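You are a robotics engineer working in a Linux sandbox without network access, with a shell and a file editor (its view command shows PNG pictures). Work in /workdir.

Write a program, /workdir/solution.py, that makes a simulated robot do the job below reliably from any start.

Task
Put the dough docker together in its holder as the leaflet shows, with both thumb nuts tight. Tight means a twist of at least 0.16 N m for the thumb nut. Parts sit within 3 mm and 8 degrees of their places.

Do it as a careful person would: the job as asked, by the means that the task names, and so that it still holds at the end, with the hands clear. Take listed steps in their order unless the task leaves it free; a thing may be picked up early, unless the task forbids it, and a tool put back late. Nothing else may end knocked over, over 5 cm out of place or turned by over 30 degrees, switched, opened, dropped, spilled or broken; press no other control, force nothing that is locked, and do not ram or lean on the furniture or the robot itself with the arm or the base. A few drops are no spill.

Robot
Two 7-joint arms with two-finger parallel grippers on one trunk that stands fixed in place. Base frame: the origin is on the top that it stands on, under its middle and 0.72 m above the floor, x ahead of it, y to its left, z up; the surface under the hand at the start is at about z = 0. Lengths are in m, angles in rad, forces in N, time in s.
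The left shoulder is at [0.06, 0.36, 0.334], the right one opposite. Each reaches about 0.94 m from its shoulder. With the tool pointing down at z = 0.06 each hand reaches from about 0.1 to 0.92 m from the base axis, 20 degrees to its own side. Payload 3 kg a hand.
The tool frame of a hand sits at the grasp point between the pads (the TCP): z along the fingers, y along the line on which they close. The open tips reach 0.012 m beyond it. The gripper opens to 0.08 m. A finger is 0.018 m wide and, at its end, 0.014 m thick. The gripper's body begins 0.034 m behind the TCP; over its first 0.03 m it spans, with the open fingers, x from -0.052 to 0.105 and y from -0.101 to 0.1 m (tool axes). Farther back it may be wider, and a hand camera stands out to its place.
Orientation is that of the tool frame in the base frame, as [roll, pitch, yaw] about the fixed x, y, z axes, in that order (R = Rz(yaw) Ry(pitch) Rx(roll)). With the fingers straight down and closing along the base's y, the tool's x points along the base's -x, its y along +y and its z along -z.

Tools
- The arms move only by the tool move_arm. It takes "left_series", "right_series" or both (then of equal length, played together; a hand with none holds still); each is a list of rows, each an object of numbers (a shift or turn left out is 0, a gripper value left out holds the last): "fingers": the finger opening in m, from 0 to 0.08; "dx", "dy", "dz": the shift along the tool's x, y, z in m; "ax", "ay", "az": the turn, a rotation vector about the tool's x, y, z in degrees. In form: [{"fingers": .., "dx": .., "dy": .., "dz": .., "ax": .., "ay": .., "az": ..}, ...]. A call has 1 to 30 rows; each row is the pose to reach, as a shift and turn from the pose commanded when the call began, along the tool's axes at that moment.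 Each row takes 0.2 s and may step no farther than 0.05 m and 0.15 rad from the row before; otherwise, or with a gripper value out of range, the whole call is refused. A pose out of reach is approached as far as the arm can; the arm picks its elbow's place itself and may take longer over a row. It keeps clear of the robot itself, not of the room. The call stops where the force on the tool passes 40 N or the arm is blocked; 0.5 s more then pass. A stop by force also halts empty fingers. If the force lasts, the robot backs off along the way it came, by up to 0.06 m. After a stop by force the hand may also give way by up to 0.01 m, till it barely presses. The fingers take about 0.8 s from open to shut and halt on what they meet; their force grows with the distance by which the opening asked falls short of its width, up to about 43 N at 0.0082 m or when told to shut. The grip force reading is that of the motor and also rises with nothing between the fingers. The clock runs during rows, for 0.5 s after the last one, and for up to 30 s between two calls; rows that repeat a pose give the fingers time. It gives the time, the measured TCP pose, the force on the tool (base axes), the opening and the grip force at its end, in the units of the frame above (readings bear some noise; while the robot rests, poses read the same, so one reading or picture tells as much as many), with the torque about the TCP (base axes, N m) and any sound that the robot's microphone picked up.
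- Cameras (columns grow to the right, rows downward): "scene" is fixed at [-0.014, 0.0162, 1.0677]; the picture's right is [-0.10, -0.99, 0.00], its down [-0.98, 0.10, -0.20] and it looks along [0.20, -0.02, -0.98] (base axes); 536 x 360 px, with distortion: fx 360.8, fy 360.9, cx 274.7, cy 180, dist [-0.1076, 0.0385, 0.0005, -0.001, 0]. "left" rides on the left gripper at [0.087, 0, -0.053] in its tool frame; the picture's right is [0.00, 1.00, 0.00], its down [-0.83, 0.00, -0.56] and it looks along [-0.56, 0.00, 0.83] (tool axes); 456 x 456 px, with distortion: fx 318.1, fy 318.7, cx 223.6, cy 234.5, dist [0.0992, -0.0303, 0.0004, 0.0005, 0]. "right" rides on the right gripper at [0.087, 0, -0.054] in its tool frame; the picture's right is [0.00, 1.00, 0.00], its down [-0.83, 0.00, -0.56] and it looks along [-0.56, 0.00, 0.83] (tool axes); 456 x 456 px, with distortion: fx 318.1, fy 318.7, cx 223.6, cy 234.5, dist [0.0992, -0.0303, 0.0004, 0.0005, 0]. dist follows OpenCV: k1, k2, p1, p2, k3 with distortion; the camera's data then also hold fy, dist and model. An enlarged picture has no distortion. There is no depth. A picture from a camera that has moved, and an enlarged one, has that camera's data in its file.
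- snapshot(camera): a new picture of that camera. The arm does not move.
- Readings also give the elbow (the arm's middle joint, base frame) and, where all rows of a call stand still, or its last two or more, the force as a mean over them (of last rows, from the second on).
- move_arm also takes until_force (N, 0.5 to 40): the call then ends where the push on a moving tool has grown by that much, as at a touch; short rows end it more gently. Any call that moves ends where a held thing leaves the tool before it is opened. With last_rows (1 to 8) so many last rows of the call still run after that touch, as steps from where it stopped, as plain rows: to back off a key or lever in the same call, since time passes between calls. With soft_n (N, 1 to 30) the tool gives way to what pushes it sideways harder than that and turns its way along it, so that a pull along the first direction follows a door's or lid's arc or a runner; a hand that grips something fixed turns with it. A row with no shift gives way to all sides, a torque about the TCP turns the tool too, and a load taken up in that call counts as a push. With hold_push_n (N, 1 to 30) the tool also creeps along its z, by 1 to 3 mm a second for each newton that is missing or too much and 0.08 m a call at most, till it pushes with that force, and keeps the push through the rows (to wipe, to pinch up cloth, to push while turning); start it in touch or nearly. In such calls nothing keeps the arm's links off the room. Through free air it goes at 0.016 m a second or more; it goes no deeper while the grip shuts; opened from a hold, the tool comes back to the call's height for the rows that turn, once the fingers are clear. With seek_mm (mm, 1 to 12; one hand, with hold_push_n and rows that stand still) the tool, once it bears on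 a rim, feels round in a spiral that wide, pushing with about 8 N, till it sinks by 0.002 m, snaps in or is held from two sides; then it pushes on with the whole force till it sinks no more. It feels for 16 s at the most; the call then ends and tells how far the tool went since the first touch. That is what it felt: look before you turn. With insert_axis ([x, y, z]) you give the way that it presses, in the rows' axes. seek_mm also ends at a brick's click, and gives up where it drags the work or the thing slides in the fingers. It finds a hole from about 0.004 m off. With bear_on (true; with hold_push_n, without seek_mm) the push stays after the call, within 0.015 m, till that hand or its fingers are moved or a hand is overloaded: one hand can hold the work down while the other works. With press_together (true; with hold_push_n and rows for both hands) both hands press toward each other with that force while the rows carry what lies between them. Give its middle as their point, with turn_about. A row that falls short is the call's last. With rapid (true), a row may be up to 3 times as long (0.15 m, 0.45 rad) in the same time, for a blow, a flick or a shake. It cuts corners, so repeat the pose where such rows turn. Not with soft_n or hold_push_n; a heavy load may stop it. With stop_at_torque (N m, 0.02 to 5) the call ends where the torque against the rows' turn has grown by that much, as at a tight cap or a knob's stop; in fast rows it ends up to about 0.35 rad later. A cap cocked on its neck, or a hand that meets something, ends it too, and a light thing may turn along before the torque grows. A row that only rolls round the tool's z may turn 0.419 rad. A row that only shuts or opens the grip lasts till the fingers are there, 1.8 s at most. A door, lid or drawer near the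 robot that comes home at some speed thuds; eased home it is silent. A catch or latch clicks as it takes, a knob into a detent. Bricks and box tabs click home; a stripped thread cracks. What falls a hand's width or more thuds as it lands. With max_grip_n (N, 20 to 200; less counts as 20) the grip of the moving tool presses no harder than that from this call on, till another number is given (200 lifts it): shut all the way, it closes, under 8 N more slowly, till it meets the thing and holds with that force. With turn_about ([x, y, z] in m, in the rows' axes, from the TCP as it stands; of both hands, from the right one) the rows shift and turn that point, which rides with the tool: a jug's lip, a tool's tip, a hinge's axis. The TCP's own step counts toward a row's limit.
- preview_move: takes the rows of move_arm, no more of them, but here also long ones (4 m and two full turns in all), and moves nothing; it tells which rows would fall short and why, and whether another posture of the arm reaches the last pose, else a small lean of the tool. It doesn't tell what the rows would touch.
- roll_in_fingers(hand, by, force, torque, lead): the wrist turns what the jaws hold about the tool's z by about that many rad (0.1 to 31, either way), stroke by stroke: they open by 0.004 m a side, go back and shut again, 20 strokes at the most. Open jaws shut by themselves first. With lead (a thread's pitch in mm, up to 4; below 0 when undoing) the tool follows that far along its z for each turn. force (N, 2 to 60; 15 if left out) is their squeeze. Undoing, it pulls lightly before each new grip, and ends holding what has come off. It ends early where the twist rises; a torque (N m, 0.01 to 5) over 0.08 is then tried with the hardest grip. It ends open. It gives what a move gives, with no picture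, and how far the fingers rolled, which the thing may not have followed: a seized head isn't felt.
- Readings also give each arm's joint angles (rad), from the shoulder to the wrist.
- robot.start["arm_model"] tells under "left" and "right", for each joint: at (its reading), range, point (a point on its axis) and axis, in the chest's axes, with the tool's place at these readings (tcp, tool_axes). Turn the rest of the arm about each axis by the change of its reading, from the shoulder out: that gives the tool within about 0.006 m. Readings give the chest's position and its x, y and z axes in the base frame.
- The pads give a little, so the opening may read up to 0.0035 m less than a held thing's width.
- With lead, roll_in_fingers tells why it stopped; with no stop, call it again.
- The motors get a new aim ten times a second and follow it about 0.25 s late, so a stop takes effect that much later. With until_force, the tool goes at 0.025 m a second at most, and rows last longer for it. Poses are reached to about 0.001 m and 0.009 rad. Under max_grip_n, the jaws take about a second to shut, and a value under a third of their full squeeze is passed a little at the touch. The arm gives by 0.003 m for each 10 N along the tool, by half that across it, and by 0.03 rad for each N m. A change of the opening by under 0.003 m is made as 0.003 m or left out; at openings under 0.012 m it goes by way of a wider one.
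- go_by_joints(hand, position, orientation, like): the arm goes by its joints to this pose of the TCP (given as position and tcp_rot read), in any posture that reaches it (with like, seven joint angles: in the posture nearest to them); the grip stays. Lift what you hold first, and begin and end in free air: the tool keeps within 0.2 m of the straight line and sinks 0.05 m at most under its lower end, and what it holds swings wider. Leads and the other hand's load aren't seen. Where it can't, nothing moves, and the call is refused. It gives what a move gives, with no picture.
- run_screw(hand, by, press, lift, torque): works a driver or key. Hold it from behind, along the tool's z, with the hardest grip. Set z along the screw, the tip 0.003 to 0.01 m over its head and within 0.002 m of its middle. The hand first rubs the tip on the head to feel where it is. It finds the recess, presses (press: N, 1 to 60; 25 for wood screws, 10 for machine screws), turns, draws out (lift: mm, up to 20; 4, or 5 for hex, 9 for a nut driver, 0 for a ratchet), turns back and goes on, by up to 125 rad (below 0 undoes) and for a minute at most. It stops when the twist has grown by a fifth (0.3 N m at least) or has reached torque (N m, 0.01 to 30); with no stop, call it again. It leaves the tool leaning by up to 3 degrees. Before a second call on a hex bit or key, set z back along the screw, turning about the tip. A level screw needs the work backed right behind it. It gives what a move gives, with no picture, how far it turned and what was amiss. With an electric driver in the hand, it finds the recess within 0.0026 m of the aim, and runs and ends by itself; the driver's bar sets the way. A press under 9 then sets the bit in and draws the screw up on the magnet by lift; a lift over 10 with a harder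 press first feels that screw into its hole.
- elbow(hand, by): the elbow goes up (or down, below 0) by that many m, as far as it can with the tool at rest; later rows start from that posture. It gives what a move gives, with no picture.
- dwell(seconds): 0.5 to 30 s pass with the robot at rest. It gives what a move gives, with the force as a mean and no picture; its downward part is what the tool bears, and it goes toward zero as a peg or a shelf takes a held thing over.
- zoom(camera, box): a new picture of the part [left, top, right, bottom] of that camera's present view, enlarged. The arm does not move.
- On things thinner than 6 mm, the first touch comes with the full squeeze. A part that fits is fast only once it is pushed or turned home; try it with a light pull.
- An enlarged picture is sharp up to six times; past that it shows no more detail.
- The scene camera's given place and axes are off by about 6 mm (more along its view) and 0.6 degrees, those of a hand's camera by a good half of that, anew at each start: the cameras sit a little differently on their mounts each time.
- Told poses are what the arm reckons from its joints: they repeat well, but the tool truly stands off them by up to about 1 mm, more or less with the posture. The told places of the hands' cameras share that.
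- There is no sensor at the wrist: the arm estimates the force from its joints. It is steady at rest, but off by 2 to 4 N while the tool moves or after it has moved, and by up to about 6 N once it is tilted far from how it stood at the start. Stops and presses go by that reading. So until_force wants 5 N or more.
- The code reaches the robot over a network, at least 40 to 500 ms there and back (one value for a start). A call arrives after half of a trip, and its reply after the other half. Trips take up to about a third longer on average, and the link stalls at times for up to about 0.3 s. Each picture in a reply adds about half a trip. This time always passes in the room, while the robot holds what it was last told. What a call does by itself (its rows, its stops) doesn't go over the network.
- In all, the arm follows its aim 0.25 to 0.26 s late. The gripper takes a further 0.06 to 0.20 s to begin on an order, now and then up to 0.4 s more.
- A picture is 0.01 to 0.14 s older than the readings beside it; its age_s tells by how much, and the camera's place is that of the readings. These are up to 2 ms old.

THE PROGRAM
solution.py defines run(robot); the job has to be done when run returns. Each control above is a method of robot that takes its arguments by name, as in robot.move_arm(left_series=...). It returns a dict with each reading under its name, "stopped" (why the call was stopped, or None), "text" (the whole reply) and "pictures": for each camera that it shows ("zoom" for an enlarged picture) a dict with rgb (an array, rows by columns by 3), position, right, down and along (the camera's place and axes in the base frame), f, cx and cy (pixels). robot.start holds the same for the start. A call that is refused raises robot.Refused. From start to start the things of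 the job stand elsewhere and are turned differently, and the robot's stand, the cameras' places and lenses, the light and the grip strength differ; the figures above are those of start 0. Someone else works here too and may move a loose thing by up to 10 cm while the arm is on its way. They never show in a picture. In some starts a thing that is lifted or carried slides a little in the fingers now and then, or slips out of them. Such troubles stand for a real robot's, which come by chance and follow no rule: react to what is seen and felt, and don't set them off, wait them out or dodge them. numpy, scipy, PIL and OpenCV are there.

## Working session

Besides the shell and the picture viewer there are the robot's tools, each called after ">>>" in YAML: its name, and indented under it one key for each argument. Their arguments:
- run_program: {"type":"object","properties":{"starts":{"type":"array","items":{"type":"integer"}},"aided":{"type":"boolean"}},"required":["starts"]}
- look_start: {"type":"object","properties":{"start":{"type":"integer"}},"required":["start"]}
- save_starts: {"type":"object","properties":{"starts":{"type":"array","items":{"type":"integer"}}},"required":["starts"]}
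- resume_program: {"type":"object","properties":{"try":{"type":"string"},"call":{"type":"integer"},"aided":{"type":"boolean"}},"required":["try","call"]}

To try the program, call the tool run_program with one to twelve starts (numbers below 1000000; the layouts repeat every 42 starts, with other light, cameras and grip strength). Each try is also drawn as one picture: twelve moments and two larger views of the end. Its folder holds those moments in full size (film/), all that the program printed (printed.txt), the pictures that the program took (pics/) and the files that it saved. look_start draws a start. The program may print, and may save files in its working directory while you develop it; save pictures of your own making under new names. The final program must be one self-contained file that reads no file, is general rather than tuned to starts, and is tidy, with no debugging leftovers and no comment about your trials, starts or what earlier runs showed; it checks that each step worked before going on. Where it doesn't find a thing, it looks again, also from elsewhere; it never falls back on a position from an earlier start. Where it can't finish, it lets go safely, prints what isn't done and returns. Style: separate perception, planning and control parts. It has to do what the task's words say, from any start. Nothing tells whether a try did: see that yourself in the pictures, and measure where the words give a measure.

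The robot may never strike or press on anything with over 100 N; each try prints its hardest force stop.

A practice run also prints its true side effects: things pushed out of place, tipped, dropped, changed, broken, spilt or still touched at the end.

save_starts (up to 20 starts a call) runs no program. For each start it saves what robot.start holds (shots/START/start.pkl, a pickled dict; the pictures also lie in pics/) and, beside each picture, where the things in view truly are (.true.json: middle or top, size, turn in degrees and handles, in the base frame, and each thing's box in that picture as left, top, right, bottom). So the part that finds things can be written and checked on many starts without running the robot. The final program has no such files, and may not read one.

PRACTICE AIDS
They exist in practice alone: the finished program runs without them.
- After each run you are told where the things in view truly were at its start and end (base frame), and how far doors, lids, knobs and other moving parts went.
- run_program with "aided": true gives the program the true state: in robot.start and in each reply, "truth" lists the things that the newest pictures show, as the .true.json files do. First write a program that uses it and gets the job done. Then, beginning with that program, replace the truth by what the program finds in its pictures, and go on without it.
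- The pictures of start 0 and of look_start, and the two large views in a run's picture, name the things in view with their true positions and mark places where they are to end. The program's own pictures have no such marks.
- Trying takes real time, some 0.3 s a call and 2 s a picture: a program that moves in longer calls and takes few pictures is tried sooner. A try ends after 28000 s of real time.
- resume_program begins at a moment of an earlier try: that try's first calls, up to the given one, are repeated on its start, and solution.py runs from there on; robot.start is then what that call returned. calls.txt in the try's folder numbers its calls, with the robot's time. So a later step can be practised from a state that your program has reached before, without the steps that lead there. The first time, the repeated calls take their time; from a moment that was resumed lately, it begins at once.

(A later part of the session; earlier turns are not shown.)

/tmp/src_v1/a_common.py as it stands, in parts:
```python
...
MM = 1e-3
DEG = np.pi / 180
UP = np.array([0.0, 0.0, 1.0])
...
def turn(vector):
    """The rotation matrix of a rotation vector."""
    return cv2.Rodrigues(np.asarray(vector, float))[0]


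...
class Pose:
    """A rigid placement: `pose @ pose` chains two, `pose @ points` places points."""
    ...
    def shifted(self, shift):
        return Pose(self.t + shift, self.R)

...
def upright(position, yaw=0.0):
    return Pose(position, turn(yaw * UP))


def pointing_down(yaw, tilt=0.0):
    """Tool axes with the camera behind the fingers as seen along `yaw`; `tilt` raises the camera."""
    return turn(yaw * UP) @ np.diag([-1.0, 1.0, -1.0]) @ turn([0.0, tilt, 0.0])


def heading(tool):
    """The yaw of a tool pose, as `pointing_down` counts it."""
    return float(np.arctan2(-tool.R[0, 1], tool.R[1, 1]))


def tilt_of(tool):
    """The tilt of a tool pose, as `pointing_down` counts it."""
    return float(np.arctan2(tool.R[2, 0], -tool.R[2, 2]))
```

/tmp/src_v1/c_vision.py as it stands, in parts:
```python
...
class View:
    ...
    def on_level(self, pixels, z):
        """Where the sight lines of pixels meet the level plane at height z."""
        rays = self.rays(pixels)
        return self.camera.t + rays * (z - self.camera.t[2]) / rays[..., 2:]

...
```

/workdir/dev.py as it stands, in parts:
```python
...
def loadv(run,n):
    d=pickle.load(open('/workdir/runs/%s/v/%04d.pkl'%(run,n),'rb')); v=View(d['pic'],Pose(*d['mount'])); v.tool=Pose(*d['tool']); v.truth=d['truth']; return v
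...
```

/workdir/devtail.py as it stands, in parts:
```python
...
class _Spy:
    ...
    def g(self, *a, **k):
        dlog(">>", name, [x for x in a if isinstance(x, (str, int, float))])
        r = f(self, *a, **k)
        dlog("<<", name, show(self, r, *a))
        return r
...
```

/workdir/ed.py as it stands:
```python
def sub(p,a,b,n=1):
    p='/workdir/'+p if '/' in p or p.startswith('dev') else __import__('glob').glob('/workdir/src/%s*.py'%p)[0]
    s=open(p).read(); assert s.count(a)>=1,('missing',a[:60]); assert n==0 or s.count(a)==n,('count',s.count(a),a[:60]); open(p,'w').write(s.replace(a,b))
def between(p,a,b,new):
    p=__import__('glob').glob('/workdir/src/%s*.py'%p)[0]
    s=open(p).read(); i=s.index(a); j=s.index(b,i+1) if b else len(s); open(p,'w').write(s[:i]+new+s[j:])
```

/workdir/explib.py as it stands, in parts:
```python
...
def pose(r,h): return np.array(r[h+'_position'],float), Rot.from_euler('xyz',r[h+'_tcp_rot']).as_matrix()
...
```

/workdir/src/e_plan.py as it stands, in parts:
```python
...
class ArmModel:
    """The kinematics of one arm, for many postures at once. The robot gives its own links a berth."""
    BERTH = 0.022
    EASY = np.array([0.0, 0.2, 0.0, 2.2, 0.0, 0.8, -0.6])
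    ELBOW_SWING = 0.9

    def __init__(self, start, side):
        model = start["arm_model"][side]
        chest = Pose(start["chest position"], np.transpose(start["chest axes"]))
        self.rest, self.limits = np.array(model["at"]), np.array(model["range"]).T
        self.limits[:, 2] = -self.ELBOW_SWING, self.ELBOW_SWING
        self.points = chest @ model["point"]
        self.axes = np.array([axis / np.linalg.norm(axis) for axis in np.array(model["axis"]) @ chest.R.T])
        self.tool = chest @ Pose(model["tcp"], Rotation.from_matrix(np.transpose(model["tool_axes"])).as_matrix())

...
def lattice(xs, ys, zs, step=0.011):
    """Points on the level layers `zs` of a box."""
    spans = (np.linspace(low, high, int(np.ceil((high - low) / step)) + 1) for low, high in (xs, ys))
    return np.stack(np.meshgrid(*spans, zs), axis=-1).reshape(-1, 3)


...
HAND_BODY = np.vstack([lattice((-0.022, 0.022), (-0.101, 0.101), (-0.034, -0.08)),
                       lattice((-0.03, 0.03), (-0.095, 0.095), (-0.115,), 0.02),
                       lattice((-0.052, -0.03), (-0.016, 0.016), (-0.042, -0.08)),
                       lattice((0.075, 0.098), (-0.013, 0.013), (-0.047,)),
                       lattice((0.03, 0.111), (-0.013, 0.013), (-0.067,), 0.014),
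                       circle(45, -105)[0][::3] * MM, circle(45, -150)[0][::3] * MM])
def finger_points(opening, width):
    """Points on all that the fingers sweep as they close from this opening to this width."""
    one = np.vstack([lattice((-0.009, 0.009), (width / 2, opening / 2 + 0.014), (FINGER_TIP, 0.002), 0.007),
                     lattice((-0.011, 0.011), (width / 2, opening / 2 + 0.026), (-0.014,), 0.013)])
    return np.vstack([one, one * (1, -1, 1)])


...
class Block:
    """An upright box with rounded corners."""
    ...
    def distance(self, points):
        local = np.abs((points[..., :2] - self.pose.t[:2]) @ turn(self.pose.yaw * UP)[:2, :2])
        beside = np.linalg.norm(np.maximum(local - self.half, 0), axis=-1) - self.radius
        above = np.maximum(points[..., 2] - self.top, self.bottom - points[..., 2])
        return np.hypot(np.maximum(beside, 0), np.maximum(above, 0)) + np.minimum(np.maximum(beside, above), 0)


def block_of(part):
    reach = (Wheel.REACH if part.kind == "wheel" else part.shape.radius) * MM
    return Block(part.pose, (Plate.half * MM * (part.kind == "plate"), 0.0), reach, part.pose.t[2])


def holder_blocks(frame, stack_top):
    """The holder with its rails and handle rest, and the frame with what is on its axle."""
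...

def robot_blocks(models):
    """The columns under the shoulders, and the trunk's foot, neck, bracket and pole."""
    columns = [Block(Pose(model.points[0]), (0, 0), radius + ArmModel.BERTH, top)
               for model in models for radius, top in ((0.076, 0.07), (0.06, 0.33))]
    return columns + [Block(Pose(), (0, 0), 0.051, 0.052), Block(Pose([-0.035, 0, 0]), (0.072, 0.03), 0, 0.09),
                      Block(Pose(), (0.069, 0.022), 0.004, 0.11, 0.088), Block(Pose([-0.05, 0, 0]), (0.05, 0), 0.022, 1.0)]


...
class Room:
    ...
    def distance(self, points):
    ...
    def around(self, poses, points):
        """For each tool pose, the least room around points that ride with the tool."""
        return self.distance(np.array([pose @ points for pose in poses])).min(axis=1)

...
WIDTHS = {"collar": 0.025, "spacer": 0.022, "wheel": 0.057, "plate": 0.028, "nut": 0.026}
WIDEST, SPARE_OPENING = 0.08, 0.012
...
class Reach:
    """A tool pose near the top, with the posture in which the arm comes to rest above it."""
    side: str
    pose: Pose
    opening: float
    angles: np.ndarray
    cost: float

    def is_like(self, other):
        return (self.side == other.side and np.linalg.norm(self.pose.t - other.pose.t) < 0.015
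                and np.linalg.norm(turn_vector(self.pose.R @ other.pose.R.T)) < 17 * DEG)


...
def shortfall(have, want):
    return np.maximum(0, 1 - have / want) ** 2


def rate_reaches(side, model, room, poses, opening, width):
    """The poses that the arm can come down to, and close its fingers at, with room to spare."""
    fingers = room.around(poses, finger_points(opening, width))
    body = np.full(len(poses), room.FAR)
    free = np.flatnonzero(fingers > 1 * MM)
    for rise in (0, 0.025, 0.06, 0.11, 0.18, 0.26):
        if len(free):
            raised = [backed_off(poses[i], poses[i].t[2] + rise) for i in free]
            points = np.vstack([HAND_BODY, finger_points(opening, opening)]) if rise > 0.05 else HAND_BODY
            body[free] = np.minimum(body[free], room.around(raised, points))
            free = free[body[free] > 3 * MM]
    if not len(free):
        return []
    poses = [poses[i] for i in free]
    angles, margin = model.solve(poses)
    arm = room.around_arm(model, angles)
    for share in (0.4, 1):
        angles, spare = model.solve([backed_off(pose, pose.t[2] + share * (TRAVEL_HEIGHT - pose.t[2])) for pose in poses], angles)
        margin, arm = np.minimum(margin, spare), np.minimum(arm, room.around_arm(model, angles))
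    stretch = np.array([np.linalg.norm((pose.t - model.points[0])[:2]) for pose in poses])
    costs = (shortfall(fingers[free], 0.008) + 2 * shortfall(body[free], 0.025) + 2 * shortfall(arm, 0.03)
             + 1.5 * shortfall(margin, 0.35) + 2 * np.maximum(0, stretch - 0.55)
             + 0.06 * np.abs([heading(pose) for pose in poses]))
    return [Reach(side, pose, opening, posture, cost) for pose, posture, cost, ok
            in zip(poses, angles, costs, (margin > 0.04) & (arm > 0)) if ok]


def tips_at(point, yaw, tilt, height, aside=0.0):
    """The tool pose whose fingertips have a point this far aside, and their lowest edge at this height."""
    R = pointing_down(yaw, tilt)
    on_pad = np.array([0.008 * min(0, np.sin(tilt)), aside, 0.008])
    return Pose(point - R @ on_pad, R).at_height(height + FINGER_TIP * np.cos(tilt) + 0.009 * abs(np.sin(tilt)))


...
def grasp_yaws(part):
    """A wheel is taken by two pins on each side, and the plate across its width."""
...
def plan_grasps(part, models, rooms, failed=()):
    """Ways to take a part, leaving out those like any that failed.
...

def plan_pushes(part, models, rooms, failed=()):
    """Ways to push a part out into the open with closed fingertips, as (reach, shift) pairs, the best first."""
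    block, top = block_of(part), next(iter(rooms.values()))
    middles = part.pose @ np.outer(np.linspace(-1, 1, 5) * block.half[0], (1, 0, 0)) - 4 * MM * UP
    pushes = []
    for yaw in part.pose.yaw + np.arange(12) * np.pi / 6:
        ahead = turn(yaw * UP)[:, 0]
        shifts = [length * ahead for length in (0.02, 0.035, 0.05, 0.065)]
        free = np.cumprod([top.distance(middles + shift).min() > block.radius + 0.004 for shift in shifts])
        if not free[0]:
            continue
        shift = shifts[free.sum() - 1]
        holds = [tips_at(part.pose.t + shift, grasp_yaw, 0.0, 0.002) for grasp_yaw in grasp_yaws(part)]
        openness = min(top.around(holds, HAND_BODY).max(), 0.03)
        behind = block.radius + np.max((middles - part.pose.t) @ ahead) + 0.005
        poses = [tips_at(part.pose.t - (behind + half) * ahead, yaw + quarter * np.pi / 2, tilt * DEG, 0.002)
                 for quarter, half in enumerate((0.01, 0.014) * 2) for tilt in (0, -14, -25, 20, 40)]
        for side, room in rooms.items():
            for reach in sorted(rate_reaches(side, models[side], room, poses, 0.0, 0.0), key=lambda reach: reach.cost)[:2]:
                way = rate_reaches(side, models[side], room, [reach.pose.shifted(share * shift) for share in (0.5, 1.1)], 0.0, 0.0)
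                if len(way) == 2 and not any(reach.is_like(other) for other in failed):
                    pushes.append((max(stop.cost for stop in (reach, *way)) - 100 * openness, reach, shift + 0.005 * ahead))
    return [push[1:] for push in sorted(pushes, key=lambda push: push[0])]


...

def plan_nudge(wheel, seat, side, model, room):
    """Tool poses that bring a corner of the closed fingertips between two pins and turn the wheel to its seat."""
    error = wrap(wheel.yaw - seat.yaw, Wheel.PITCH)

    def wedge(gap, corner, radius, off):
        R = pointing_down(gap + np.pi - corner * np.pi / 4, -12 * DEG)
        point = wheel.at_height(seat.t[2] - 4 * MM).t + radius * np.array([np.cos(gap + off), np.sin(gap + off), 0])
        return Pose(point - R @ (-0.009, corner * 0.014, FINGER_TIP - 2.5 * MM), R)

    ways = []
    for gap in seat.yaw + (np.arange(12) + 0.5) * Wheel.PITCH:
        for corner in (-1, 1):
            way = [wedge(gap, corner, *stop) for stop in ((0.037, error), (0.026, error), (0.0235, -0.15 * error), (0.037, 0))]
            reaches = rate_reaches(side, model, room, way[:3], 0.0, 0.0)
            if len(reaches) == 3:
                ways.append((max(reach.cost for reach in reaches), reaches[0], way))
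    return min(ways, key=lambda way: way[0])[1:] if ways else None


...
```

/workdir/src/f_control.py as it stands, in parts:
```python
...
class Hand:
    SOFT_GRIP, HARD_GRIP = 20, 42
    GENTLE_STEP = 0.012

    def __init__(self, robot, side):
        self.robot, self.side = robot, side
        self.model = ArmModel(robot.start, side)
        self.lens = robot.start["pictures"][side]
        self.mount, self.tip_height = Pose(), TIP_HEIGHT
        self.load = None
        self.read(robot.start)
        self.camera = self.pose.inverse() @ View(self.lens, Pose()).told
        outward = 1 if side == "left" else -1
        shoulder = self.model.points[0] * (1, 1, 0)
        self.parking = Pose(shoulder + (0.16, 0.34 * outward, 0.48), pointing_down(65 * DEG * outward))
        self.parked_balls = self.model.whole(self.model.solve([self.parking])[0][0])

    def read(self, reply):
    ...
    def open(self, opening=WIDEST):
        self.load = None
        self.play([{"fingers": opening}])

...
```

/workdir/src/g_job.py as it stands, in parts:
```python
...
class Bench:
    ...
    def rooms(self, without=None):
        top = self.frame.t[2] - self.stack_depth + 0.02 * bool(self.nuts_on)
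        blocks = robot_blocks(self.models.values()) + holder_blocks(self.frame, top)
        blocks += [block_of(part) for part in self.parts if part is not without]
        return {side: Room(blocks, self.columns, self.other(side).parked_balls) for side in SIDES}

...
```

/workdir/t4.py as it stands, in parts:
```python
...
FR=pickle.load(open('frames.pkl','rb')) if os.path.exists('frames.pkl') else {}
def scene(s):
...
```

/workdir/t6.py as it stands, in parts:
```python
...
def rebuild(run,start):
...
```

View /workdir/view/m.png

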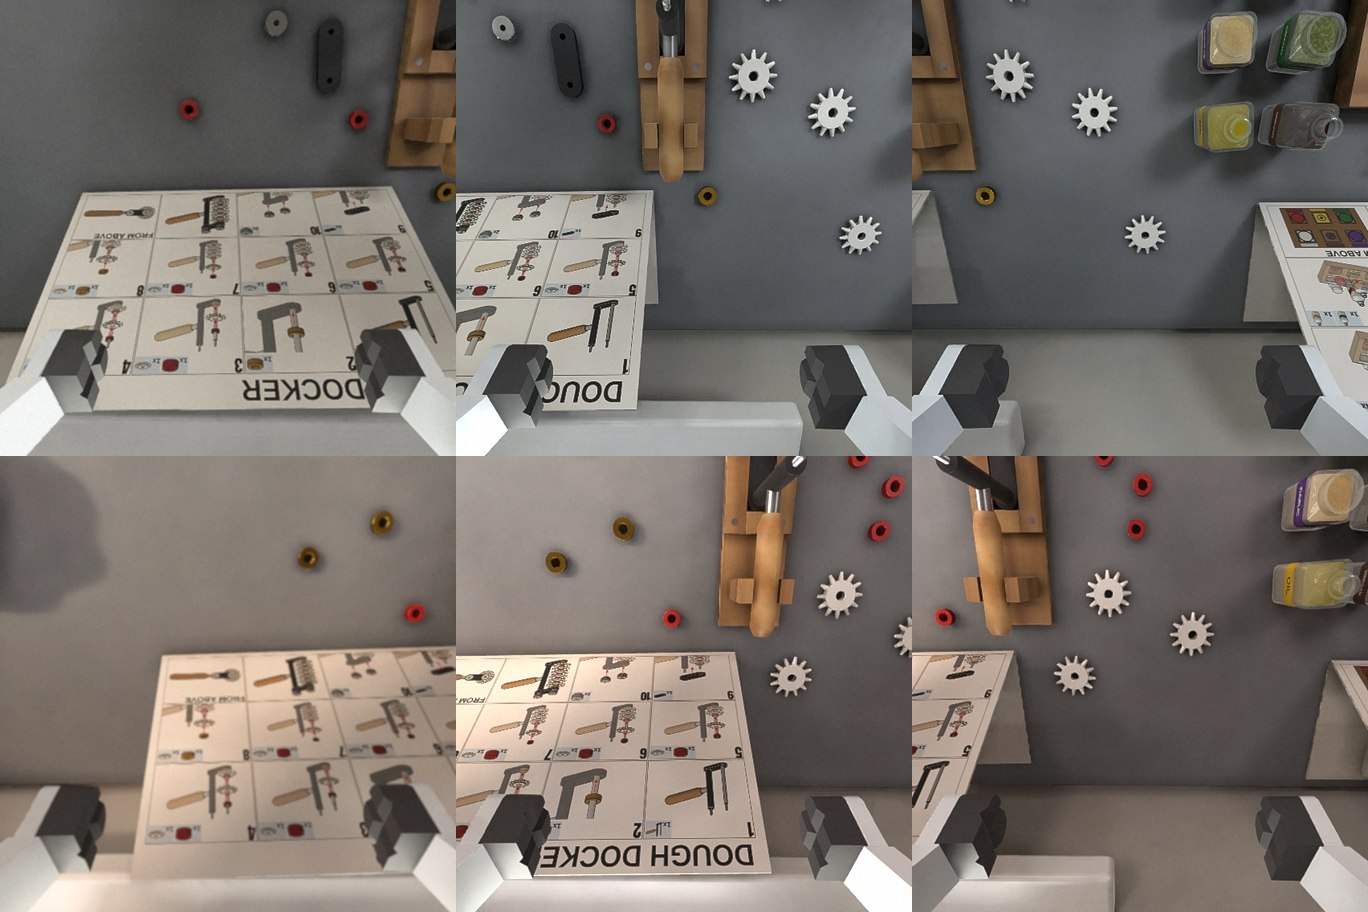

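```bash
cd /workdir && cat t5.py; cat > t12.py <<'E'
from t6 import *
b=rebuild('019_start7',7)
ns=sorted(int(f[-8:-4]) for f in glob.glob('runs/019_start7/v/*.pkl'))[:18]
v=loadv('019_start7',ns[12]); v.camera=v.told@b.hands['left'].mount
print('wall',v.on_level(np.array([[150,329.],[300,328]]),0)-b.frame.t)
for run,s in (('019_start7',7),('019_start6',6),('019_start21',21),('019_start34',34),('019_start1',1)):
    b=rebuild(run,s); C=b.columns.data-b.frame.t*(1,1,0); C=C[C[:,2]>0]
    near=C[C[:,0]<0.385]; far=C[C[:,0]>=0.385]
    print(s,b.frame.t.round(3),'max z near',near[near[:,2].argmax()].round(3),'far',far.min(0).round(3),far.max(0).round(3))
E
python3 t12.py
```

```text
from t4 import *
FR[12]=np.array([0.28,0.07]); FR[33]=FR[34]=np.array([0.28,-0.03])
import sys,collections; C=collections.Counter(); t0=time.time()
class R: pass
for s in (eval(sys.argv[1]) if len(sys.argv)>1 else range(42)):
    st,T,models,parts,frame=scene(s); A=frame.t; pts=[]
    rb=R(); rb.start=st; hands={h:Hand(rb,h) for h in SIDES}
    for dx,h in ((0.0,0.09),(0.075,0.09),(0.145,0.126)):
        pts.append(lattice((A[0]+dx-0.024,A[0]+dx+0.024),(A[1]+0.326,A[1]+0.374),np.arange(0,h,0.006),0.006))
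    leaf=[t for t in T if 'docker leaflet' in t['name']]
    if leaf:
        L=upright(leaf[0]['centre'][:2]+[0],(leaf[0]['yaw']+90)*DEG)
        for z in np.arange(0,0.24,0.006): pts.append(L@lattice((-0.089+z*0.62,-0.08+z*0.62),(-0.21,0.21),(z,),0.006))
    tree=cKDTree(np.vstack(pts))
    m=[round(models[h].solve([Pose([*A[:2],0.135],pointing_down(y*DEG,t*DEG)) for y in(-15,15) for t in (0,14)])[1].min(),2) for h in SIDES]
    C[('reach',tuple(np.round(A[:2],2).tolist()),str(m))]+=1
    for p in parts:
        top=dict(nut=0.17,plate=0.144,collar=0.135,spacer=0.08,wheel=0.06)[p.kind]
        blocks=robot_blocks(models.values())+holder_blocks(frame,top)+[block_of(o) for o in parts if o is not p]
        rooms={h:Room(blocks,tree,hands[o].parked_balls) for h,o in (SIDES,SIDES[::-1])}
        G=sorted(plan_grasps(p,models,rooms),key=lambda g:g.cost)
        C[round(tilt_of(G[0].pose)/DEG) if G else None]+=1
        if not G or G[0].cost>2.3:
            print(s,p.kind,np.round(p.pose.t[:2],3),np.round(p.pose.t[:2]-A[:2],3),round(p.pose.yaw/DEG),G and (G[0].side,round(heading(G[0].pose)/DEG),round(tilt_of(G[0].pose)/DEG),round(G[0].opening,3),round(float(G[0].cost),1)),flush=True)
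        if not G:
            t=time.time(); S=plan_pushes(p,models,rooms); print('  push',len(S),[(r.side,np.round(r.pose.t,3),round(heading(r.pose)/DEG),round(tilt_of(r.pose)/DEG),round(float(r.cost),1),np.round(sh,3)) for r,sh in S[:2]],time.time()-t)
print([(k,v) for k,v in C.items() if not isinstance(k,tuple)], time.time()-t0)
wall [[ 0.45403555  0.13238684 -0.1642    ]
 [ 0.45152059  0.37265473 -0.1642    ]]Traceback (most recent call last):
  File "/workdir/t12.py", line 9, in <module>
    print(s,b.frame.t.round(3),'max z near',near[near[:,2].argmax()].round(3),'far',far.min(0).round(3),far.max(0).round(3))
                                                                                    ~~~~~~~^^^
    return umr_minimum(a, axis, None, out, keepdims, initial, where)
ValueError: zero-size array to reduction operation minimum which has no identity
```

```bash
cd /workdir && cat t4.py | head -30; cat > t12.py <<'E'
from t6 import *
b=rebuild('019_start7',7)
ns=sorted(int(f[-8:-4]) for f in glob.glob('runs/019_start7/v/*.pkl'))[:18]
v=loadv('019_start7',ns[12]); v.camera=v.told@b.hands['left'].mount
w=loadv('019_start7',ns[9]); w.camera=w.told@b.hands['left'].mount
for z in (0.15,0.17,0.19,0.21): print(z,(v.on_level(np.array([[1017-912,402.]]),z)-b.frame.t*(1,1,0)).round(3),(w.on_level(np.array([[800-456,404.]]),z)-b.frame.t*(1,1,0)).round(3))
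for run,s in (('019_start7',7),('019_start6',6),('019_start21',21),('019_start34',34),('019_start1',1),('019_start20',20)):
    b=rebuild(run,s); C=b.columns.data-b.frame.t*(1,1,0); C=C[C[:,2]>0]
    near=C[C[:,0]<0.385]; far=C[C[:,0]>=0.385]
    print(s,b.frame.t.round(3),'max z near',near[near[:,2].argmax()].round(3),'far',len(far) and (far.min(0).round(3),far.max(0).round(3)))
E
python3 t12.py; cat > t13.py <<'E'
from t4 import *
FR[12]=np.array([0.28,0.07]); FR[33]=FR[34]=np.array([0.28,-0.03])
for s in range(42):
    st,T,models,parts,frame=scene(s)
    far=[(p.kind,np.round(p.pose.t[:2]-frame.t[:2],3).tolist()) for p in parts if p.pose.t[0]-frame.t[0]>0.31]
    if far: print(s,frame.t[:2],far)
E
python3 t13.py
```

```text
from col import *
import time,dev
PARK={'left':Pose([0.06,0.72,0.5],pointing_down(90*DEG)),'right':Pose([0.06,-0.72,0.5],pointing_down(-90*DEG))}
def undist2(p):
    K=np.array([[p['f'],0,p['cx']],[0,p['fy'],p['cy']],[0,0,1]])
    q=dict(p); q['rgb']=cv2.undistort(p['rgb'],K,np.array(p['dist'])); return q
FR=pickle.load(open('frames.pkl','rb')) if os.path.exists('frames.pkl') else {}
def scene(s):
    st=pickle.load(open(f'shots/{s}/start.pkl','rb')); T=truth(s)
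    models={h:ArmModel(st,h) for h in SIDES}
    parts=[Part(NAME[t['name']],upright(np.array(t['centre'][:2]+[SHAPES[NAME[t['name']]].height*MM]),(t['yaw']-90*(t['name']=='side plate'))*DEG),1) for t in T if t['name'] in NAME]
    if s not in FR:
        f=[t for t in T if t['name']=='docker frame']
        if f: FR[s]=np.array(f[0]['centre'][:2])-[0.0936,0]
        else:
            old=dev.past_fingers; dev.past_fingers=lambda v: np.ones(v.image.shape[:2],bool)
            f=find_holder([View(undist2(st['pictures']['scene']),Pose())]); dev.past_fingers=old
            print(s,np.round(f.pose.t,3),round(f.pose.yaw/DEG),round(f.score,2),np.round(st['pictures']['scene']['position'],2))
            FR[s]=np.round((f.pose.t[:2]-[0.23,0.02])/0.05)*0.05+[0.23,0.02]
        pickle.dump(FR,open('frames.pkl','wb'))
    return st,T,models,parts,upright([*FR[s],0.164])
if __name__=='__main__':
  for s in range(42): scene(s)
0.15 [[0.449 0.112 0.15 ]] [[0.448 0.15  0.15 ]]
0.17 [[0.428 0.121 0.17 ]] [[0.427 0.141 0.17 ]]
0.19 [[0.407 0.131 0.19 ]] [[0.407 0.132 0.19 ]]
0.21 [[0.386 0.14  0.21 ]] [[0.386 0.123 0.21 ]]
7 [ 0.28  -0.03   0.164] max z near [ 0.356 -0.24   0.234] far 0
6 [0.28  0.07  0.164] max z near [ 0.356 -0.04   0.228] far 0
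21 [0.231 0.02  0.163] max z near [ 0.333 -0.236  0.24 ] far (array([ 0.405, -0.344,  0.006]), array([0.417, 0.046, 0.192]))
34 [ 0.28  -0.031  0.163] max z near [ 0.368 -0.233  0.222] far (array([ 0.404, -0.035,  0.006]), array([0.416, 0.103, 0.186]))
1 [0.28  0.071 0.164] max z near [ 0.35  -0.347  0.222] far 0
20 [ 0.23  -0.08   0.164] max z near [ 0.382 -0.226  0.234] far (array([ 0.388, -0.232,  0.006]), array([0.43 , 0.134, 0.24 ]))
3 [0.23 0.02] [('wheel', [0.375, 0.144])]
10 [ 0.28 -0.03] [('wheel', [0.34, 0.035])]
11 [ 0.28 -0.03] [('wheel', [0.373, 0.098])]
16 [ 0.23 -0.08] [('wheel', [0.348, 0.13])]
23 [ 0.28 -0.03] [('wheel', [0.312, 0.087])]
25 [0.28 0.07] [('wheel', [0.327, 0.173])]
32 [ 0.28 -0.13] [('wheel', [0.367, 0.152])]
36 [ 0.2804 -0.03  ] [('wheel', [0.317, 0.145])]
37 [ 0.28 -0.03] [('wheel', [0.341, 0.128])]
38 [ 0.28 -0.03] [('wheel', [0.329, 0.139])]
40 [0.28 0.07] [('wheel', [0.312, 0.222])]
```

```bash
cd /workdir && python3 - <<'E'
from ed import *
sub('e','''def robot_blocks(models):''','''WALL_AHEAD = 0.448


def wall_blocks(frame):
    """The wall behind the holder, and the window sill that juts out from it."""
    return [Block(frame @ Pose([WALL_AHEAD + 1, 0, 0]), (1, 2), 0, 2.0),
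            Block(frame @ Pose([WALL_AHEAD, -0.5, 0]), (0.046, 0.636), 0, 0.194, 0.15)]


def robot_blocks(models):''')
sub('g','''blocks = robot_blocks(self.models.values()) + holder_blocks(self.frame, top)
''','''blocks = robot_blocks(self.models.values()) + wall_blocks(self.frame) + holder_blocks(self.frame, top)
''')
sub('f','''        self.parking = Pose(shoulder + (0.16, 0.34 * outward, 0.48), pointing_down(65 * DEG * outward))
''','''        self.parking = Pose(upright(shoulder, self.PARKING_YAW * outward) @ (self.PARKING_R, 0, 0.48), pointing_down(self.PARKING_YAW * outward))
''')
sub('f','''    GENTLE_STEP = 0.012
''','''    GENTLE_STEP = 0.012
    PARKING_YAW, PARKING_R = 65 * DEG, 0.376
''')
E
cat > t14.py <<'E'
from t6 import *
import time
cases=(('019_start6',6,(0.178,0.305)),('019_start21',21,(0.389,-0.066)),('019_start21',21,(0.011,0.195)),('019_start21',21,(0.064,-0.211)),('019_start34',34,(0.152,-0.288)),('019_start7',7,(0.515,0.0145)))
for yaw,r in ((65,0.376),(95,0.376),(120,0.376),(120,0.48)):
    Hand.PARKING_YAW,Hand.PARKING_R=yaw*DEG,r
    print(yaw,r)
    for run,s,xy in cases:
        b=rebuild(run,s); part=min(b.parts,key=lambda p:np.linalg.norm(p.pose.t[:2]-xy))
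        b.parts=[p for p in b.parts if p.score>0.6]; t=time.time()
        G=sorted(plan_grasps(part,b.models,b.rooms(part)),key=lambda g:g.cost)
        print('  ',s,part.kind,part.pose.t[:2].round(3),len(G),G and (G[0].side,round(heading(G[0].pose)/DEG),round(tilt_of(G[0].pose)/DEG),round(G[0].opening,3),round(float(G[0].cost),1)),'%.1fs'%(time.time()-t),flush=True)
E
python3 t14.py
```

```text
65 0.376
   6 wheel [0.178 0.305] 3 ('left', -40, 44, 0.069, 2.5) 0.4s
   21 spacer [ 0.389 -0.066] 0 [] 1.9s
   21 wheel [0.01  0.195] 3 ('left', -160, 44, 0.069, 1.9) 1.1s
   21 plate [ 0.064 -0.211] 4 ('right', 89, 30, 0.08, 2.9) 3.8s
   34 spacer [ 0.151 -0.288] 3 ('right', 30, 44, 0.08, 3.9) 3.5s
   7 collar [0.514 0.015] 59 ('left', -105, -25, 0.037, 1.4) 1.7s
95 0.376
   6 wheel [0.178 0.305] 6 ('left', -40, 44, 0.069, 2.5) 0.5s
   21 spacer [ 0.389 -0.066] 0 [] 2.0s
   21 wheel [0.01  0.195] 3 ('left', -160, 44, 0.069, 1.9) 1.2s
   21 plate [ 0.064 -0.211] 4 ('right', 89, 30, 0.08, 2.9) 3.8s
   34 spacer [ 0.151 -0.288] 5 ('left', 30, 44, 0.08, 3.0) 3.6s
   7 collar [0.514 0.015] 59 ('left', -105, -25, 0.037, 1.4) 1.8s
120 0.376
   6 wheel [0.178 0.305] 9 ('left', -40, 44, 0.069, 2.5) 0.5s
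   21 spacer [ 0.389 -0.066] 0 [] 2.1s
   21 wheel [0.01  0.195] 3 ('left', -160, 44, 0.069, 1.9) 1.1s
   21 plate [ 0.064 -0.211] 4 ('right', 89, 30, 0.08, 2.9) 4.1s
   34 spacer [ 0.151 -0.288] 6 ('left', 30, 44, 0.08, 3.0) 3.9s
   7 collar [0.514 0.015] 59 ('left', -105, -25, 0.037, 1.4) 1.7s
120 0.48
   6 wheel [0.178 0.305] 9 ('left', -40, 44, 0.069, 2.5) 0.5s
   21 spacer [ 0.389 -0.066] 0 [] 2.1s
   21 wheel [0.01  0.195] 3 ('left', -160, 44, 0.069, 1.9) 1.1s
   21 plate [ 0.064 -0.211] 4 ('right', 89, 30, 0.08, 2.9) 3.9s
   34 spacer [ 0.151 -0.288] 12 ('left', -135, -25, 0.034, 2.8) 3.8s
   7 collar [0.514 0.015] 59 ('left', -105, -25, 0.037, 1.4) 1.8s
```

```bash
cd /workdir && tail -n 75 runs/019_start34/dev.log | grep -v ">> " | uniq | cut -c1-330 | head -30; echo; grep -n "best_grasp wheel \[1[67]" runs/019_start6/dev.log | head -3; tail -n 110 runs/019_start6/dev.log | grep -v ">> " | uniq | cut -c1-260 | head -40
```

```text
 466.7 << best_grasp spacer [151.7, -288.6, 10.0] y-0.2 l0.0 -> right [171.9, -301.0, 16.4] h45.0 t44.0 cost 3.94
 472.3 #307 go_b r [208.0, -264.3, 279.5] h44.9 t44.2 w80.0 F [3.8, 0.8, -0.3] Mz -0.19 q [0.65, -0.58, 0.02, 2.77, -0.07, 1.72, -0.1]   
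 477.9 #309 move r [194.0, -280.1, 47.0] h45.2 t43.7 w80.0 F [4.7, 0.8, 0.6] Mz -0.03 q [0.61, 0.14, 0.02, 2.94, -0.16, 0.83, -0.01]   
 477.9 #310 fit spacer 0.92 [151.3, -287.7, 10.7] y0.4 l0.1 d [-0.7, 0.7, 0.7]
 480.0 #311 move r [181.7, -289.6, 31.2] h44.8 t44.3 w80.0 F [4.7, 0.6, 0.5] Mz -0.16 q [0.6, 0.21, 0.01, 2.96, -0.18, 0.76, 0.01] {'until_force': 8}  
 482.0 #312 move r [207.4, -264.0, 279.7] h45.0 t43.8 w80.0 F [3.8, 1.3, -1.2] Mz -0.18 q [0.64, -0.59, 0.03, 2.78, -0.07, 1.72, -0.11]   
 482.8 #313 move r [207.7, -263.8, 279.6] h45.0 t44.1 w80.0 F [4.0, 1.3, -1.4] Mz -0.16 q [0.64, -0.59, 0.03, 2.77, -0.07, 1.72, -0.1]   
 482.8 << best_grasp spacer [151.7, -288.1, 10.0] y-0.2 l0.0 -> None
 482.8 << push_out 
 482.8 << best_grasp spacer [151.7, -288.1, 10.0] y-0.2 l0.0 -> None
 482.8 << push_out 
 482.8 << best_grasp spacer [151.7, -288.1, 10.0] y-0.2 l0.0 -> None
 482.8 << push_out 
 482.8 << best_grasp spacer [151.7, -288.1, 10.0] y-0.2 l0.0 -> None
 482.8 << push_out 
 482.8 << best_grasp spacer [151.7, -288.1, 10.0] y-0.2 l0.0 -> None
 482.8 << push_out 
 482.8 << best_grasp spacer [151.7, -288.1, 10.0] y-0.2 l0.0 -> None
 482.8 << push_out 
 482.8 << best_grasp spacer [151.7, -288.1, 10.0] y-0.2 l0.0 -> None
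 482.8 << push_out 
 482.8 << best_grasp spacer [151.7, -288.1, 10.0] y-0.2 l0.0 -> None
 482.8 << push_out 
 482.8 << best_grasp spacer [151.7, -288.1, 10.0] y-0.2 l0.0 -> None
 482.8 << push_out 
 482.8 << best_grasp spacer [151.7, -288.1, 10.0] y-0.2 l0.0 -> None
 482.8 << push_out 
 482.8 << best_grasp spacer [151.7, -288.1, 10.0] y-0.2 l0.0 -> None
 482.8 << push_out 
 482.8 << best_grasp spacer [151.7, -288.1, 10.0] y-0.2 l0.0 -> None

192: 209.7 << best_grasp wheel [174.5, 212.2, 9.0] y13.7 l0.0 -> left [180.1, 212.1, 16.4] h-1.3 t44.0 cost 1.65
371: 394.7 << best_grasp wheel [178.1, 305.7, 9.0] y5.2 l0.0 -> left [182.3, 302.1, 16.4] h-39.8 t44.0 cost 2.54
541: 567.1 << best_grasp wheel [178.4, 305.4, 9.0] y5.2 l0.0 -> left [182.7, 301.8, 16.4] h-39.8 t44.0 cost 2.50
 555.2 << measure_held [-1.   0.2  3.6] [ 0.009 -0.006 -1.   ]
 558.0 #354 move l [279.0, 69.8, 191.7] h0.3 t0.4 w20.6 F [-0.6, 1.3, -0.8] Mz 0.01 q [0.84, -0.31, 0.09, 2.82, 0.06, 0.64, 0.88]   
 558.0 #355 fit spacer 0.89 [279.9, 69.7, 188.3] y16.5 l0.2 d [-0.0, -0.3, 0.2]
 558.0 << measure_held [-1.  -0.1  3.4] [ 0.007 -0.006 -1.   ]
 558.9 #356 move l [279.5, 70.6, 182.1] h0.8 t0.4 w20.6 F [-0.4, -0.5, -0.6] Mz 0.09 q [0.84, -0.28, 0.09, 2.83, 0.07, 0.59, 0.88]   
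 560.5 #357 move l [278.7, 69.9, 159.9] h0.3 t0.5 w20.6 F [0.1, -0.6, -0.8] Mz 0.0 q [0.83, -0.21, 0.1, 2.83, 0.06, 0.52, 0.89] {'until_force': 8}  
 561.2 #358 move l [278.6, 70.0, 159.9] h0.3 t0.5 w20.6 F [0.1, -1.7, -1.0] Mz -0.06 q [0.84, -0.22, 0.1, 2.84, 0.07, 0.51, 0.88]   
 562.0 #359 move l [279.8, 69.9, 159.9] h0.8 t0.5 w20.6 F [-0.2, -0.5, -0.8] Mz -0.02 q [0.83, -0.21, 0.1, 2.83, 0.06, 0.52, 0.89]   
 562.8 #360 move l [278.8, 70.0, 160.0] h0.3 t0.4 w20.6 F [-0.2, -0.4, -0.7] Mz -0.1 q [0.83, -0.21, 0.1, 2.83, 0.06, 0.52, 0.89]   
 564.3 #361 move l [278.7, 70.5, 135.4] h0.3 t0.5 w20.6 F [-0.8, 1.0, -0.9] Mz 0.03 q [0.83, -0.13, 0.1, 2.85, 0.06, 0.42, 0.88] {'until_force': 8}  
 564.3 << lower True trim [0. 0. 0.]
 565.3 #362 move l [278.7, 70.5, 135.4] h0.3 t0.5 w33.6 F [-0.8, 1.0, -0.9] Mz 0.03 q [0.83, -0.13, 0.1, 2.85, 0.06, 0.42, 0.88]   
 567.1 #363 move l [278.4, 70.1, 213.2] h0.3 t0.4 w79.9 F [-1.1, 0.0, -1.3] Mz 0.02 q [0.83, -0.37, 0.1, 2.81, 0.08, 0.7, 0.87]   
 567.1 #364 fit spacer 0.65 [279.8, 70.2, 122.1] y0.9 l0.4 d [-0.3, 0.2, 0.9]
 567.1 #364 fit spacer 0.65 [279.7, 70.2, 122.3] y0.8 l0.4 d [-0.4, 0.2, -0.4]
 567.1 #364 fit spacer 0.65 [279.9, 70.2, 121.9] y0.5 l0.4 d [-0.2, 0.2, 2.2]
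 567.1 << put_on 
 567.1 #365 fit wheel 0.53 [280.0, 69.8, 112.5] y0.0 l0.2 d [0.0, -0.1, -0.3]
 567.1 #365 fit wheel 0.54 [280.3, 69.8, 111.8] y0.0 l0.1 d [0.4, -0.1, 0.5]
 567.1 #365 fit wheel 0.52 [279.6, 69.8, 113.2] y0.0 l0.5 d [-0.3, -0.1, -1.1]
 567.1 << stagger 
 567.1 << best_grasp wheel [178.4, 305.4, 9.0] y5.2 l0.0 -> left [182.7, 301.8, 16.4] h-39.8 t44.0 cost 2.50
 569.2 #366 move l [278.8, 70.2, 280.1] h0.3 t0.4 w79.9 F [-0.5, -0.1, -1.1] Mz -0.16 q [0.85, -0.52, 0.07, 2.72, 0.06, 0.93, 0.88]   
 571.2 #367 go_b l [222.6, 268.2, 280.0] h-39.8 t44.0 w79.9 F [-1.2, -0.1, -0.6] Mz -0.11 q [0.56, -0.55, 0.03, 2.74, -0.06, 1.71, -0.1]   
 576.9 #369 move l [204.9, 283.9, 46.5] h-39.7 t44.2 w69.1 F [0.1, -0.7, 0.4] Mz 0.01 q [0.52, 0.16, 0.03, 2.9, -0.13, 0.85, -0.01]   
 576.9 #370 fit wheel 0.88 [178.9, 305.8, 9.3] y5.0 l0.1 d [0.9, 0.4, 0.3]
 579.6 #371 move l [186.7, 299.1, 20.9] h-40.2 t43.9 w69.1 F [-1.5, 0.2, -0.5] Mz -0.01 q [0.52, 0.25, 0.01, 2.95, -0.19, 0.71, 0.03] {'until_force': 8}  
 581.6 #372 move l [223.1, 269.4, 280.8] h-40.2 t43.4 w69.1 F [-0.5, -0.3, 1.0] Mz -0.16 q [0.56, -0.56, 0.04, 2.75, -0.06, 1.71, -0.11]   
 582.6 #373 move l [223.2, 269.5, 280.5] h-40.2 t43.6 w79.9 F [-1.6, -0.7, 0.7] Mz -0.24 q [0.56, -0.56, 0.04, 2.75, -0.06, 1.71, -0.11]   
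 582.6 << best_grasp wheel [178.2, 305.3, 9.0] y5.2 l0.0 -> None
 582.6 << push_out 
 582.6 << best_grasp wheel [178.2, 305.3, 9.0] y5.2 l0.0 -> None
 582.6 << push_out 
 582.6 << best_grasp wheel [178.2, 305.3, 9.0] y5.2 l0.0 -> None
 582.6 << push_out 
 582.6 << best_grasp wheel [178.2, 305.3, 9.0] y5.2 l0.0 -> None
 582.6 << push_out 
 582.6 << best_grasp wheel [178.2, 305.3, 9.0] y5.2 l0.0 -> None
 582.6 << push_out 
 582.6 << best_grasp wheel [178.2, 305.3, 9.0] y5.2 l0.0 -> None
```

```bash
cd /workdir && python3 - <<'E'
import re,glob,numpy as np,pickle
print(np.array(pickle.load(open('shots/0/start.pkl','rb'))['arm_model']['left']['range']).T)
print(np.array(pickle.load(open('shots/0/start.pkl','rb'))['arm_model']['right']['range']).T)
Q=[]
for f in glob.glob('runs/*/dev.log'):
    for m in re.finditer(r' q (\[[^\]]*\])',open(f).read()): Q.append(eval(m.group(1)))
Q=np.array(Q); print(len(Q)); 
for j in range(7): print(j,np.sort(Q[:,j])[:6],np.sort(Q[:,j])[-12:])
E
grep -n "#311" runs/019_start34/calls.txt | head -2; sed -n 311,312p runs/019_start34/calls.txt | cut -c1-600
```

```text
[[-2.86234 -1.72788 -2.86234  0.10472 -2.86234 -0.57596 -3.64774]
 [ 2.86234  1.72788  2.86234  3.03687  2.86234  3.12414  2.07694]]
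[[-2.86234 -1.72788 -2.86234  0.10472 -2.86234 -0.57596 -3.64774]
 [ 2.86234  1.72788  2.86234  3.03687  2.86234  3.12414  2.07694]]
4331
0 [-1.17 -1.16 -1.16 -1.16 -1.16 -1.16] [2.19 2.2  2.2  2.24 2.24 2.24 2.28 2.28 2.28 2.28 2.28 2.29]
1 [-0.82 -0.79 -0.73 -0.73 -0.73 -0.73] [1.04 1.04 1.09 1.09 1.09 1.1  1.1  1.11 1.14 1.14 1.18 1.18]
2 [-0.58 -0.58 -0.57 -0.57 -0.57 -0.57] [0.74 0.74 0.75 0.75 0.76 0.76 0.76 0.76 0.77 0.77 0.8  0.81]
3 [0.51 0.52 0.55 0.55 0.92 0.94] [2.95 2.95 2.95 2.95 2.96 2.96 2.96 2.96 2.96 2.97 3.01 3.02]
4 [-1.58 -1.56 -1.52 -1.35 -0.77 -0.76] [1.12 1.12 1.13 1.13 1.32 1.36 1.36 1.36 1.46 1.49 1.49 1.49]
5 [-0.1  -0.1  -0.1  -0.1  -0.1  -0.09] [1.75 1.76 1.78 1.78 1.86 1.86 1.9  1.9  2.   2.   2.01 2.02]
6 [-3.44 -3.43 -3.43 -3.42 -3.42 -3.41] [1.89 1.9  1.91 1.92 1.94 1.95 1.95 1.97 1.98 2.   2.   2.01]
311 480.0 s move_arm
312 482.0 s move_arm
```

```bash
cd /workdir && python3 - <<'E'
from ed import *
sub('e','''        self.limits[:, 2] = -self.ELBOW_SWING, self.ELBOW_SWING
''','''        self.limits[:, 2] = -self.ELBOW_SWING, self.ELBOW_SWING
        self.limits[1, 3] -= self.ELBOW_RESERVE
''')
sub('e','''    ELBOW_SWING = 0.9
''','''    ELBOW_SWING, ELBOW_RESERVE = 0.9, 0.07
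''')
sub('e','''    """A tool pose near the top, with the posture in which the arm comes to rest above it."""
    side: str
    pose: Pose
    opening: float
''','''    """A tool pose near the top, with the posture in which the arm comes to rest above it.

    The fingers come down with `opening` and close to `width` there.
    """
    side: str
    pose: Pose
    opening: float
    width: float
''')
sub('e','''Reach(side, pose, opening, posture, cost)''','''Reach(side, pose, opening, width, posture, cost)''')
between('e','def plan_pushes','def plan_nudge','''def free_shifts(part, room):
    """Straight shifts along which a part can slide, each with the room that an upright hand has at its end."""
    block, found = block_of(part), []
    middles = part.pose @ np.outer(np.linspace(-1, 1, 5) * block.half[0], (1, 0, 0)) - 4 * MM * UP
    shaft = np.vstack([HAND_BODY[::2] - (0, 0, rise) for rise in (0, 0.1, 0.2)])
    for yaw in part.pose.yaw + np.arange(12) * np.pi / 6:
        ends = []
        for shift in np.outer((0.02, 0.04, 0.06, 0.08), turn(yaw * UP)[:, 0]):
            if room.distance(middles + shift).min() < block.radius + 0.004:
                break
            holds = [tips_at(part.pose.t + shift, grasp_yaw, 0.0, 0.002) for grasp_yaw in grasp_yaws(part)]
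            ends.append((shift, min(room.around(holds, shaft).max(), 0.03)))
        found += sorted(ends, key=lambda end: -end[1])[:2]
    return sorted(found, key=lambda end: -end[1])


def pushing_poses(part, shift, opening):
    """Tool poses that stand behind a part with the closed fingertips, or with one of the open ones."""
    block, yaw = block_of(part), np.arctan2(shift[1], shift[0])
    ahead = turn(yaw * UP)[:, 0]
    behind = block.radius + block.half[0] * abs(ahead @ part.pose.R[:, 0]) + 0.005
    aside, thick = (opening / 2 + 0.007, 0.007) if opening else (0.0, 0.014)
    poses = [tips_at(part.pose.t - (behind + half) * ahead, yaw + quarter * np.pi / 2, tilt * DEG, 0.002, offset)
             for quarter, half in enumerate((0.01, thick) * 2) for tilt in (0, -14, -25, 20, 40) for offset in {-aside, aside}]
    return [pose for pose in poses if block.distance(pose @ finger_points(opening, opening)).min() > 1 * MM]


def plan_slide(part, models, rooms, failed=()):
    """The best way to drag or push a part out into the open, as a reach and a shift, or None."""
    grasps, slides = plan_grasps(part, models, rooms, failed), []
    for shift, openness in free_shifts(part, next(iter(rooms.values()))):
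        if any(cost < -100 * openness + 0.5 for cost, _, _ in slides):
            break
        for side, room in rooms.items():
            pushes = [push for opening in (0.0, WIDEST) for push in
                      rate_reaches(side, models[side], room, pushing_poses(part, shift, opening), opening, opening)
                      if not any(push.is_like(other) for other in failed)]
            for reaches, extra in (([grasp for grasp in grasps if grasp.side == side], 0.0), (pushes, 1.0)):
                for reach in sorted(reaches, key=lambda reach: reach.cost)[:3]:
                    stops = [reach.pose.shifted(share * shift) for share in (0.3, 0.65, 1.05)]
                    way = rate_reaches(side, models[side], room, stops, reach.opening, reach.width)
                    if len(way) == len(stops):
                        slides.append((max(stop.cost for stop in (reach, *way)) + extra - 100 * openness, reach, shift))
    return min(slides, key=lambda slide: slide[0])[1:] if slides else None


def plan_rests(kind, side, model, room, tilt):
    """Open places on the top where a hand with this tilt can put down what it holds, the best first."""
    spots = lattice((0.15, 0.47), (-0.36, 0.36), (0.005,), 0.02)
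    reach = {"wheel": 0.029, "plate": 0.05}.get(kind, 0.013)
    costs = (2 * shortfall(room.distance(spots) - reach, 0.04) + 3 * shortfall(room.distance(spots + 0.05 * UP), 0.12)
             + 0.3 * np.abs(spots[:, 1]))
    rests = []
    for i in [i for i in np.argsort(costs) if room.distance(spots[i]) > reach + 0.008][:60:2]:
        poses = [tips_at(spots[i], yaw, tilt, 0.003) for yaw in np.arange(6) * np.pi / 3]
        for rest in rate_reaches(side, model, room, poses, WIDTHS[kind] + SPARE_OPENING, 0.0):
            rest.cost += costs[i]
            rests.append(rest)
    return sorted(rests, key=lambda rest: rest.cost)


''')
sub('e','''    """The poses that the arm can come down to, and close its fingers at, with room to spare."""
''','''    """The poses that the arm can come down to, and close its fingers at, with room to spare."""
    if not poses:
        return []
''')
E
cat > t14.py <<'E'
from t6 import *
import time
cases=(('019_start6',6,(0.178,0.305)),('019_start6',6,(0.1745,0.212)),('019_start21',21,(0.389,-0.066)),('019_start21',21,(0.011,0.195)),('019_start21',21,(0.064,-0.211)),('019_start34',34,(0.152,-0.288)))
def rs(g): return (g.side,round(heading(g.pose)/DEG),round(tilt_of(g.pose)/DEG),round(g.opening,3),round(g.width,3),round(float(g.cost),1))
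for yaw,r in ((65,0.376),(95,0.42),(120,0.48)):
    Hand.PARKING_YAW,Hand.PARKING_R=yaw*DEG,r
    print(yaw,r)
    for run,s,xy in cases:
        b=rebuild(run,s); part=min(b.parts,key=lambda p:np.linalg.norm(p.pose.t[:2]-xy))
        b.parts=[p for p in b.parts if p.score>0.6]; t=time.time()
        G=sorted(plan_grasps(part,b.models,b.rooms(part)),key=lambda g:g.cost)
        print('  ',s,part.kind,part.pose.t[:2].round(3),len(G),G and rs(G[0]),'%.1fs'%(time.time()-t),end=' ')
        if not G or (part.kind=='wheel' and abs(tilt_of(G[0].pose))>0.27):
            S=plan_slide(part,b.models,b.rooms(part)); print('slide',S and (rs(S[0]),S[1].round(3)),'%.1fs'%(time.time()-t),end='')
        print(flush=True)
E
python3 t14.py; grep -h -B6 "slipped" runs/019_start*/printed.txt | head -20
```

```text
65 0.376
   6 wheel [0.178 0.305] 0 [] 0.4s slide None 2.7s
   6 wheel [0.174 0.212] 25 ('left', -1, 44, 0.069, 0.057, 2.0) 1.9s slide (('right', 134, -14, 0.08, 0.08, 0.2), array([0.014, 0.014, 0.   ])) 25.0s
   21 spacer [ 0.389 -0.066] 0 [] 2.1s slide None 14.6s
   21 wheel [0.01  0.195] 3 ('left', -160, 44, 0.069, 0.057, 2.3) 1.2s slide (('left', -160, 44, 0.069, 0.057, 2.3), array([-0.073,  0.033,  0.   ])) 11.7s
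   21 plate [ 0.064 -0.211] 2 ('right', 89, 44, 0.08, 0.028, 4.8) 4.4s 
   34 spacer [ 0.151 -0.288] 0 [] 3.9s slide None 16.9s
95 0.42
   6 wheel [0.178 0.305] 3 ('right', -40, 44, 0.069, 0.057, 3.5) 0.5s slide (('right', -55, 40, 0.08, 0.08, 1.7), array([0.033, 0.023, 0.   ])) 5.2s
   6 wheel [0.174 0.212] 43 ('right', 119, 0, 0.069, 0.057, 1.7) 2.0s 
   21 spacer [ 0.389 -0.066] 0 [] 2.1s slide None 14.4s
   21 wheel [0.01  0.195] 3 ('left', -160, 44, 0.069, 0.057, 2.3) 1.3s slide (('left', -160, 44, 0.069, 0.057, 2.3), array([-0.073,  0.033,  0.   ])) 11.3s
   21 plate [ 0.064 -0.211] 2 ('right', 89, 44, 0.08, 0.028, 4.8) 4.1s 
   34 spacer [ 0.151 -0.288] 3 ('left', 30, 44, 0.08, 0.022, 3.0) 3.9s 
120 0.48
   6 wheel [0.178 0.305] 6 ('right', 140, -25, 0.069, 0.057, 3.2) 0.5s slide (('right', 140, -25, 0.069, 0.057, 3.2), array([0.08 , 0.007, 0.   ])) 4.3s
   6 wheel [0.174 0.212] 5 ('right', 89, 0, 0.069, 0.057, 0.2) 0.1s 
   21 spacer [ 0.389 -0.066] 0 [] 2.1s slide None 14.7s
   21 wheel [0.01  0.195] 3 ('left', -160, 44, 0.069, 0.057, 2.3) 1.2s slide (('left', -160, 44, 0.069, 0.057, 2.3), array([-0.073,  0.033,  0.   ])) 11.4s
   21 plate [ 0.064 -0.211] 2 ('right', 89, 44, 0.08, 0.028, 4.8) 4.2s 
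   34 spacer [ 0.151 -0.288] 9 ('left', -135, -25, 0.034, 0.022, 2.8) 4.0s 
the wheel slipped out of the left hand
--
the wheel slipped out of the right hand
the wheel slipped out of the left hand
--
the wheel slipped out of the left hand
the wheel slipped out of the right hand
```

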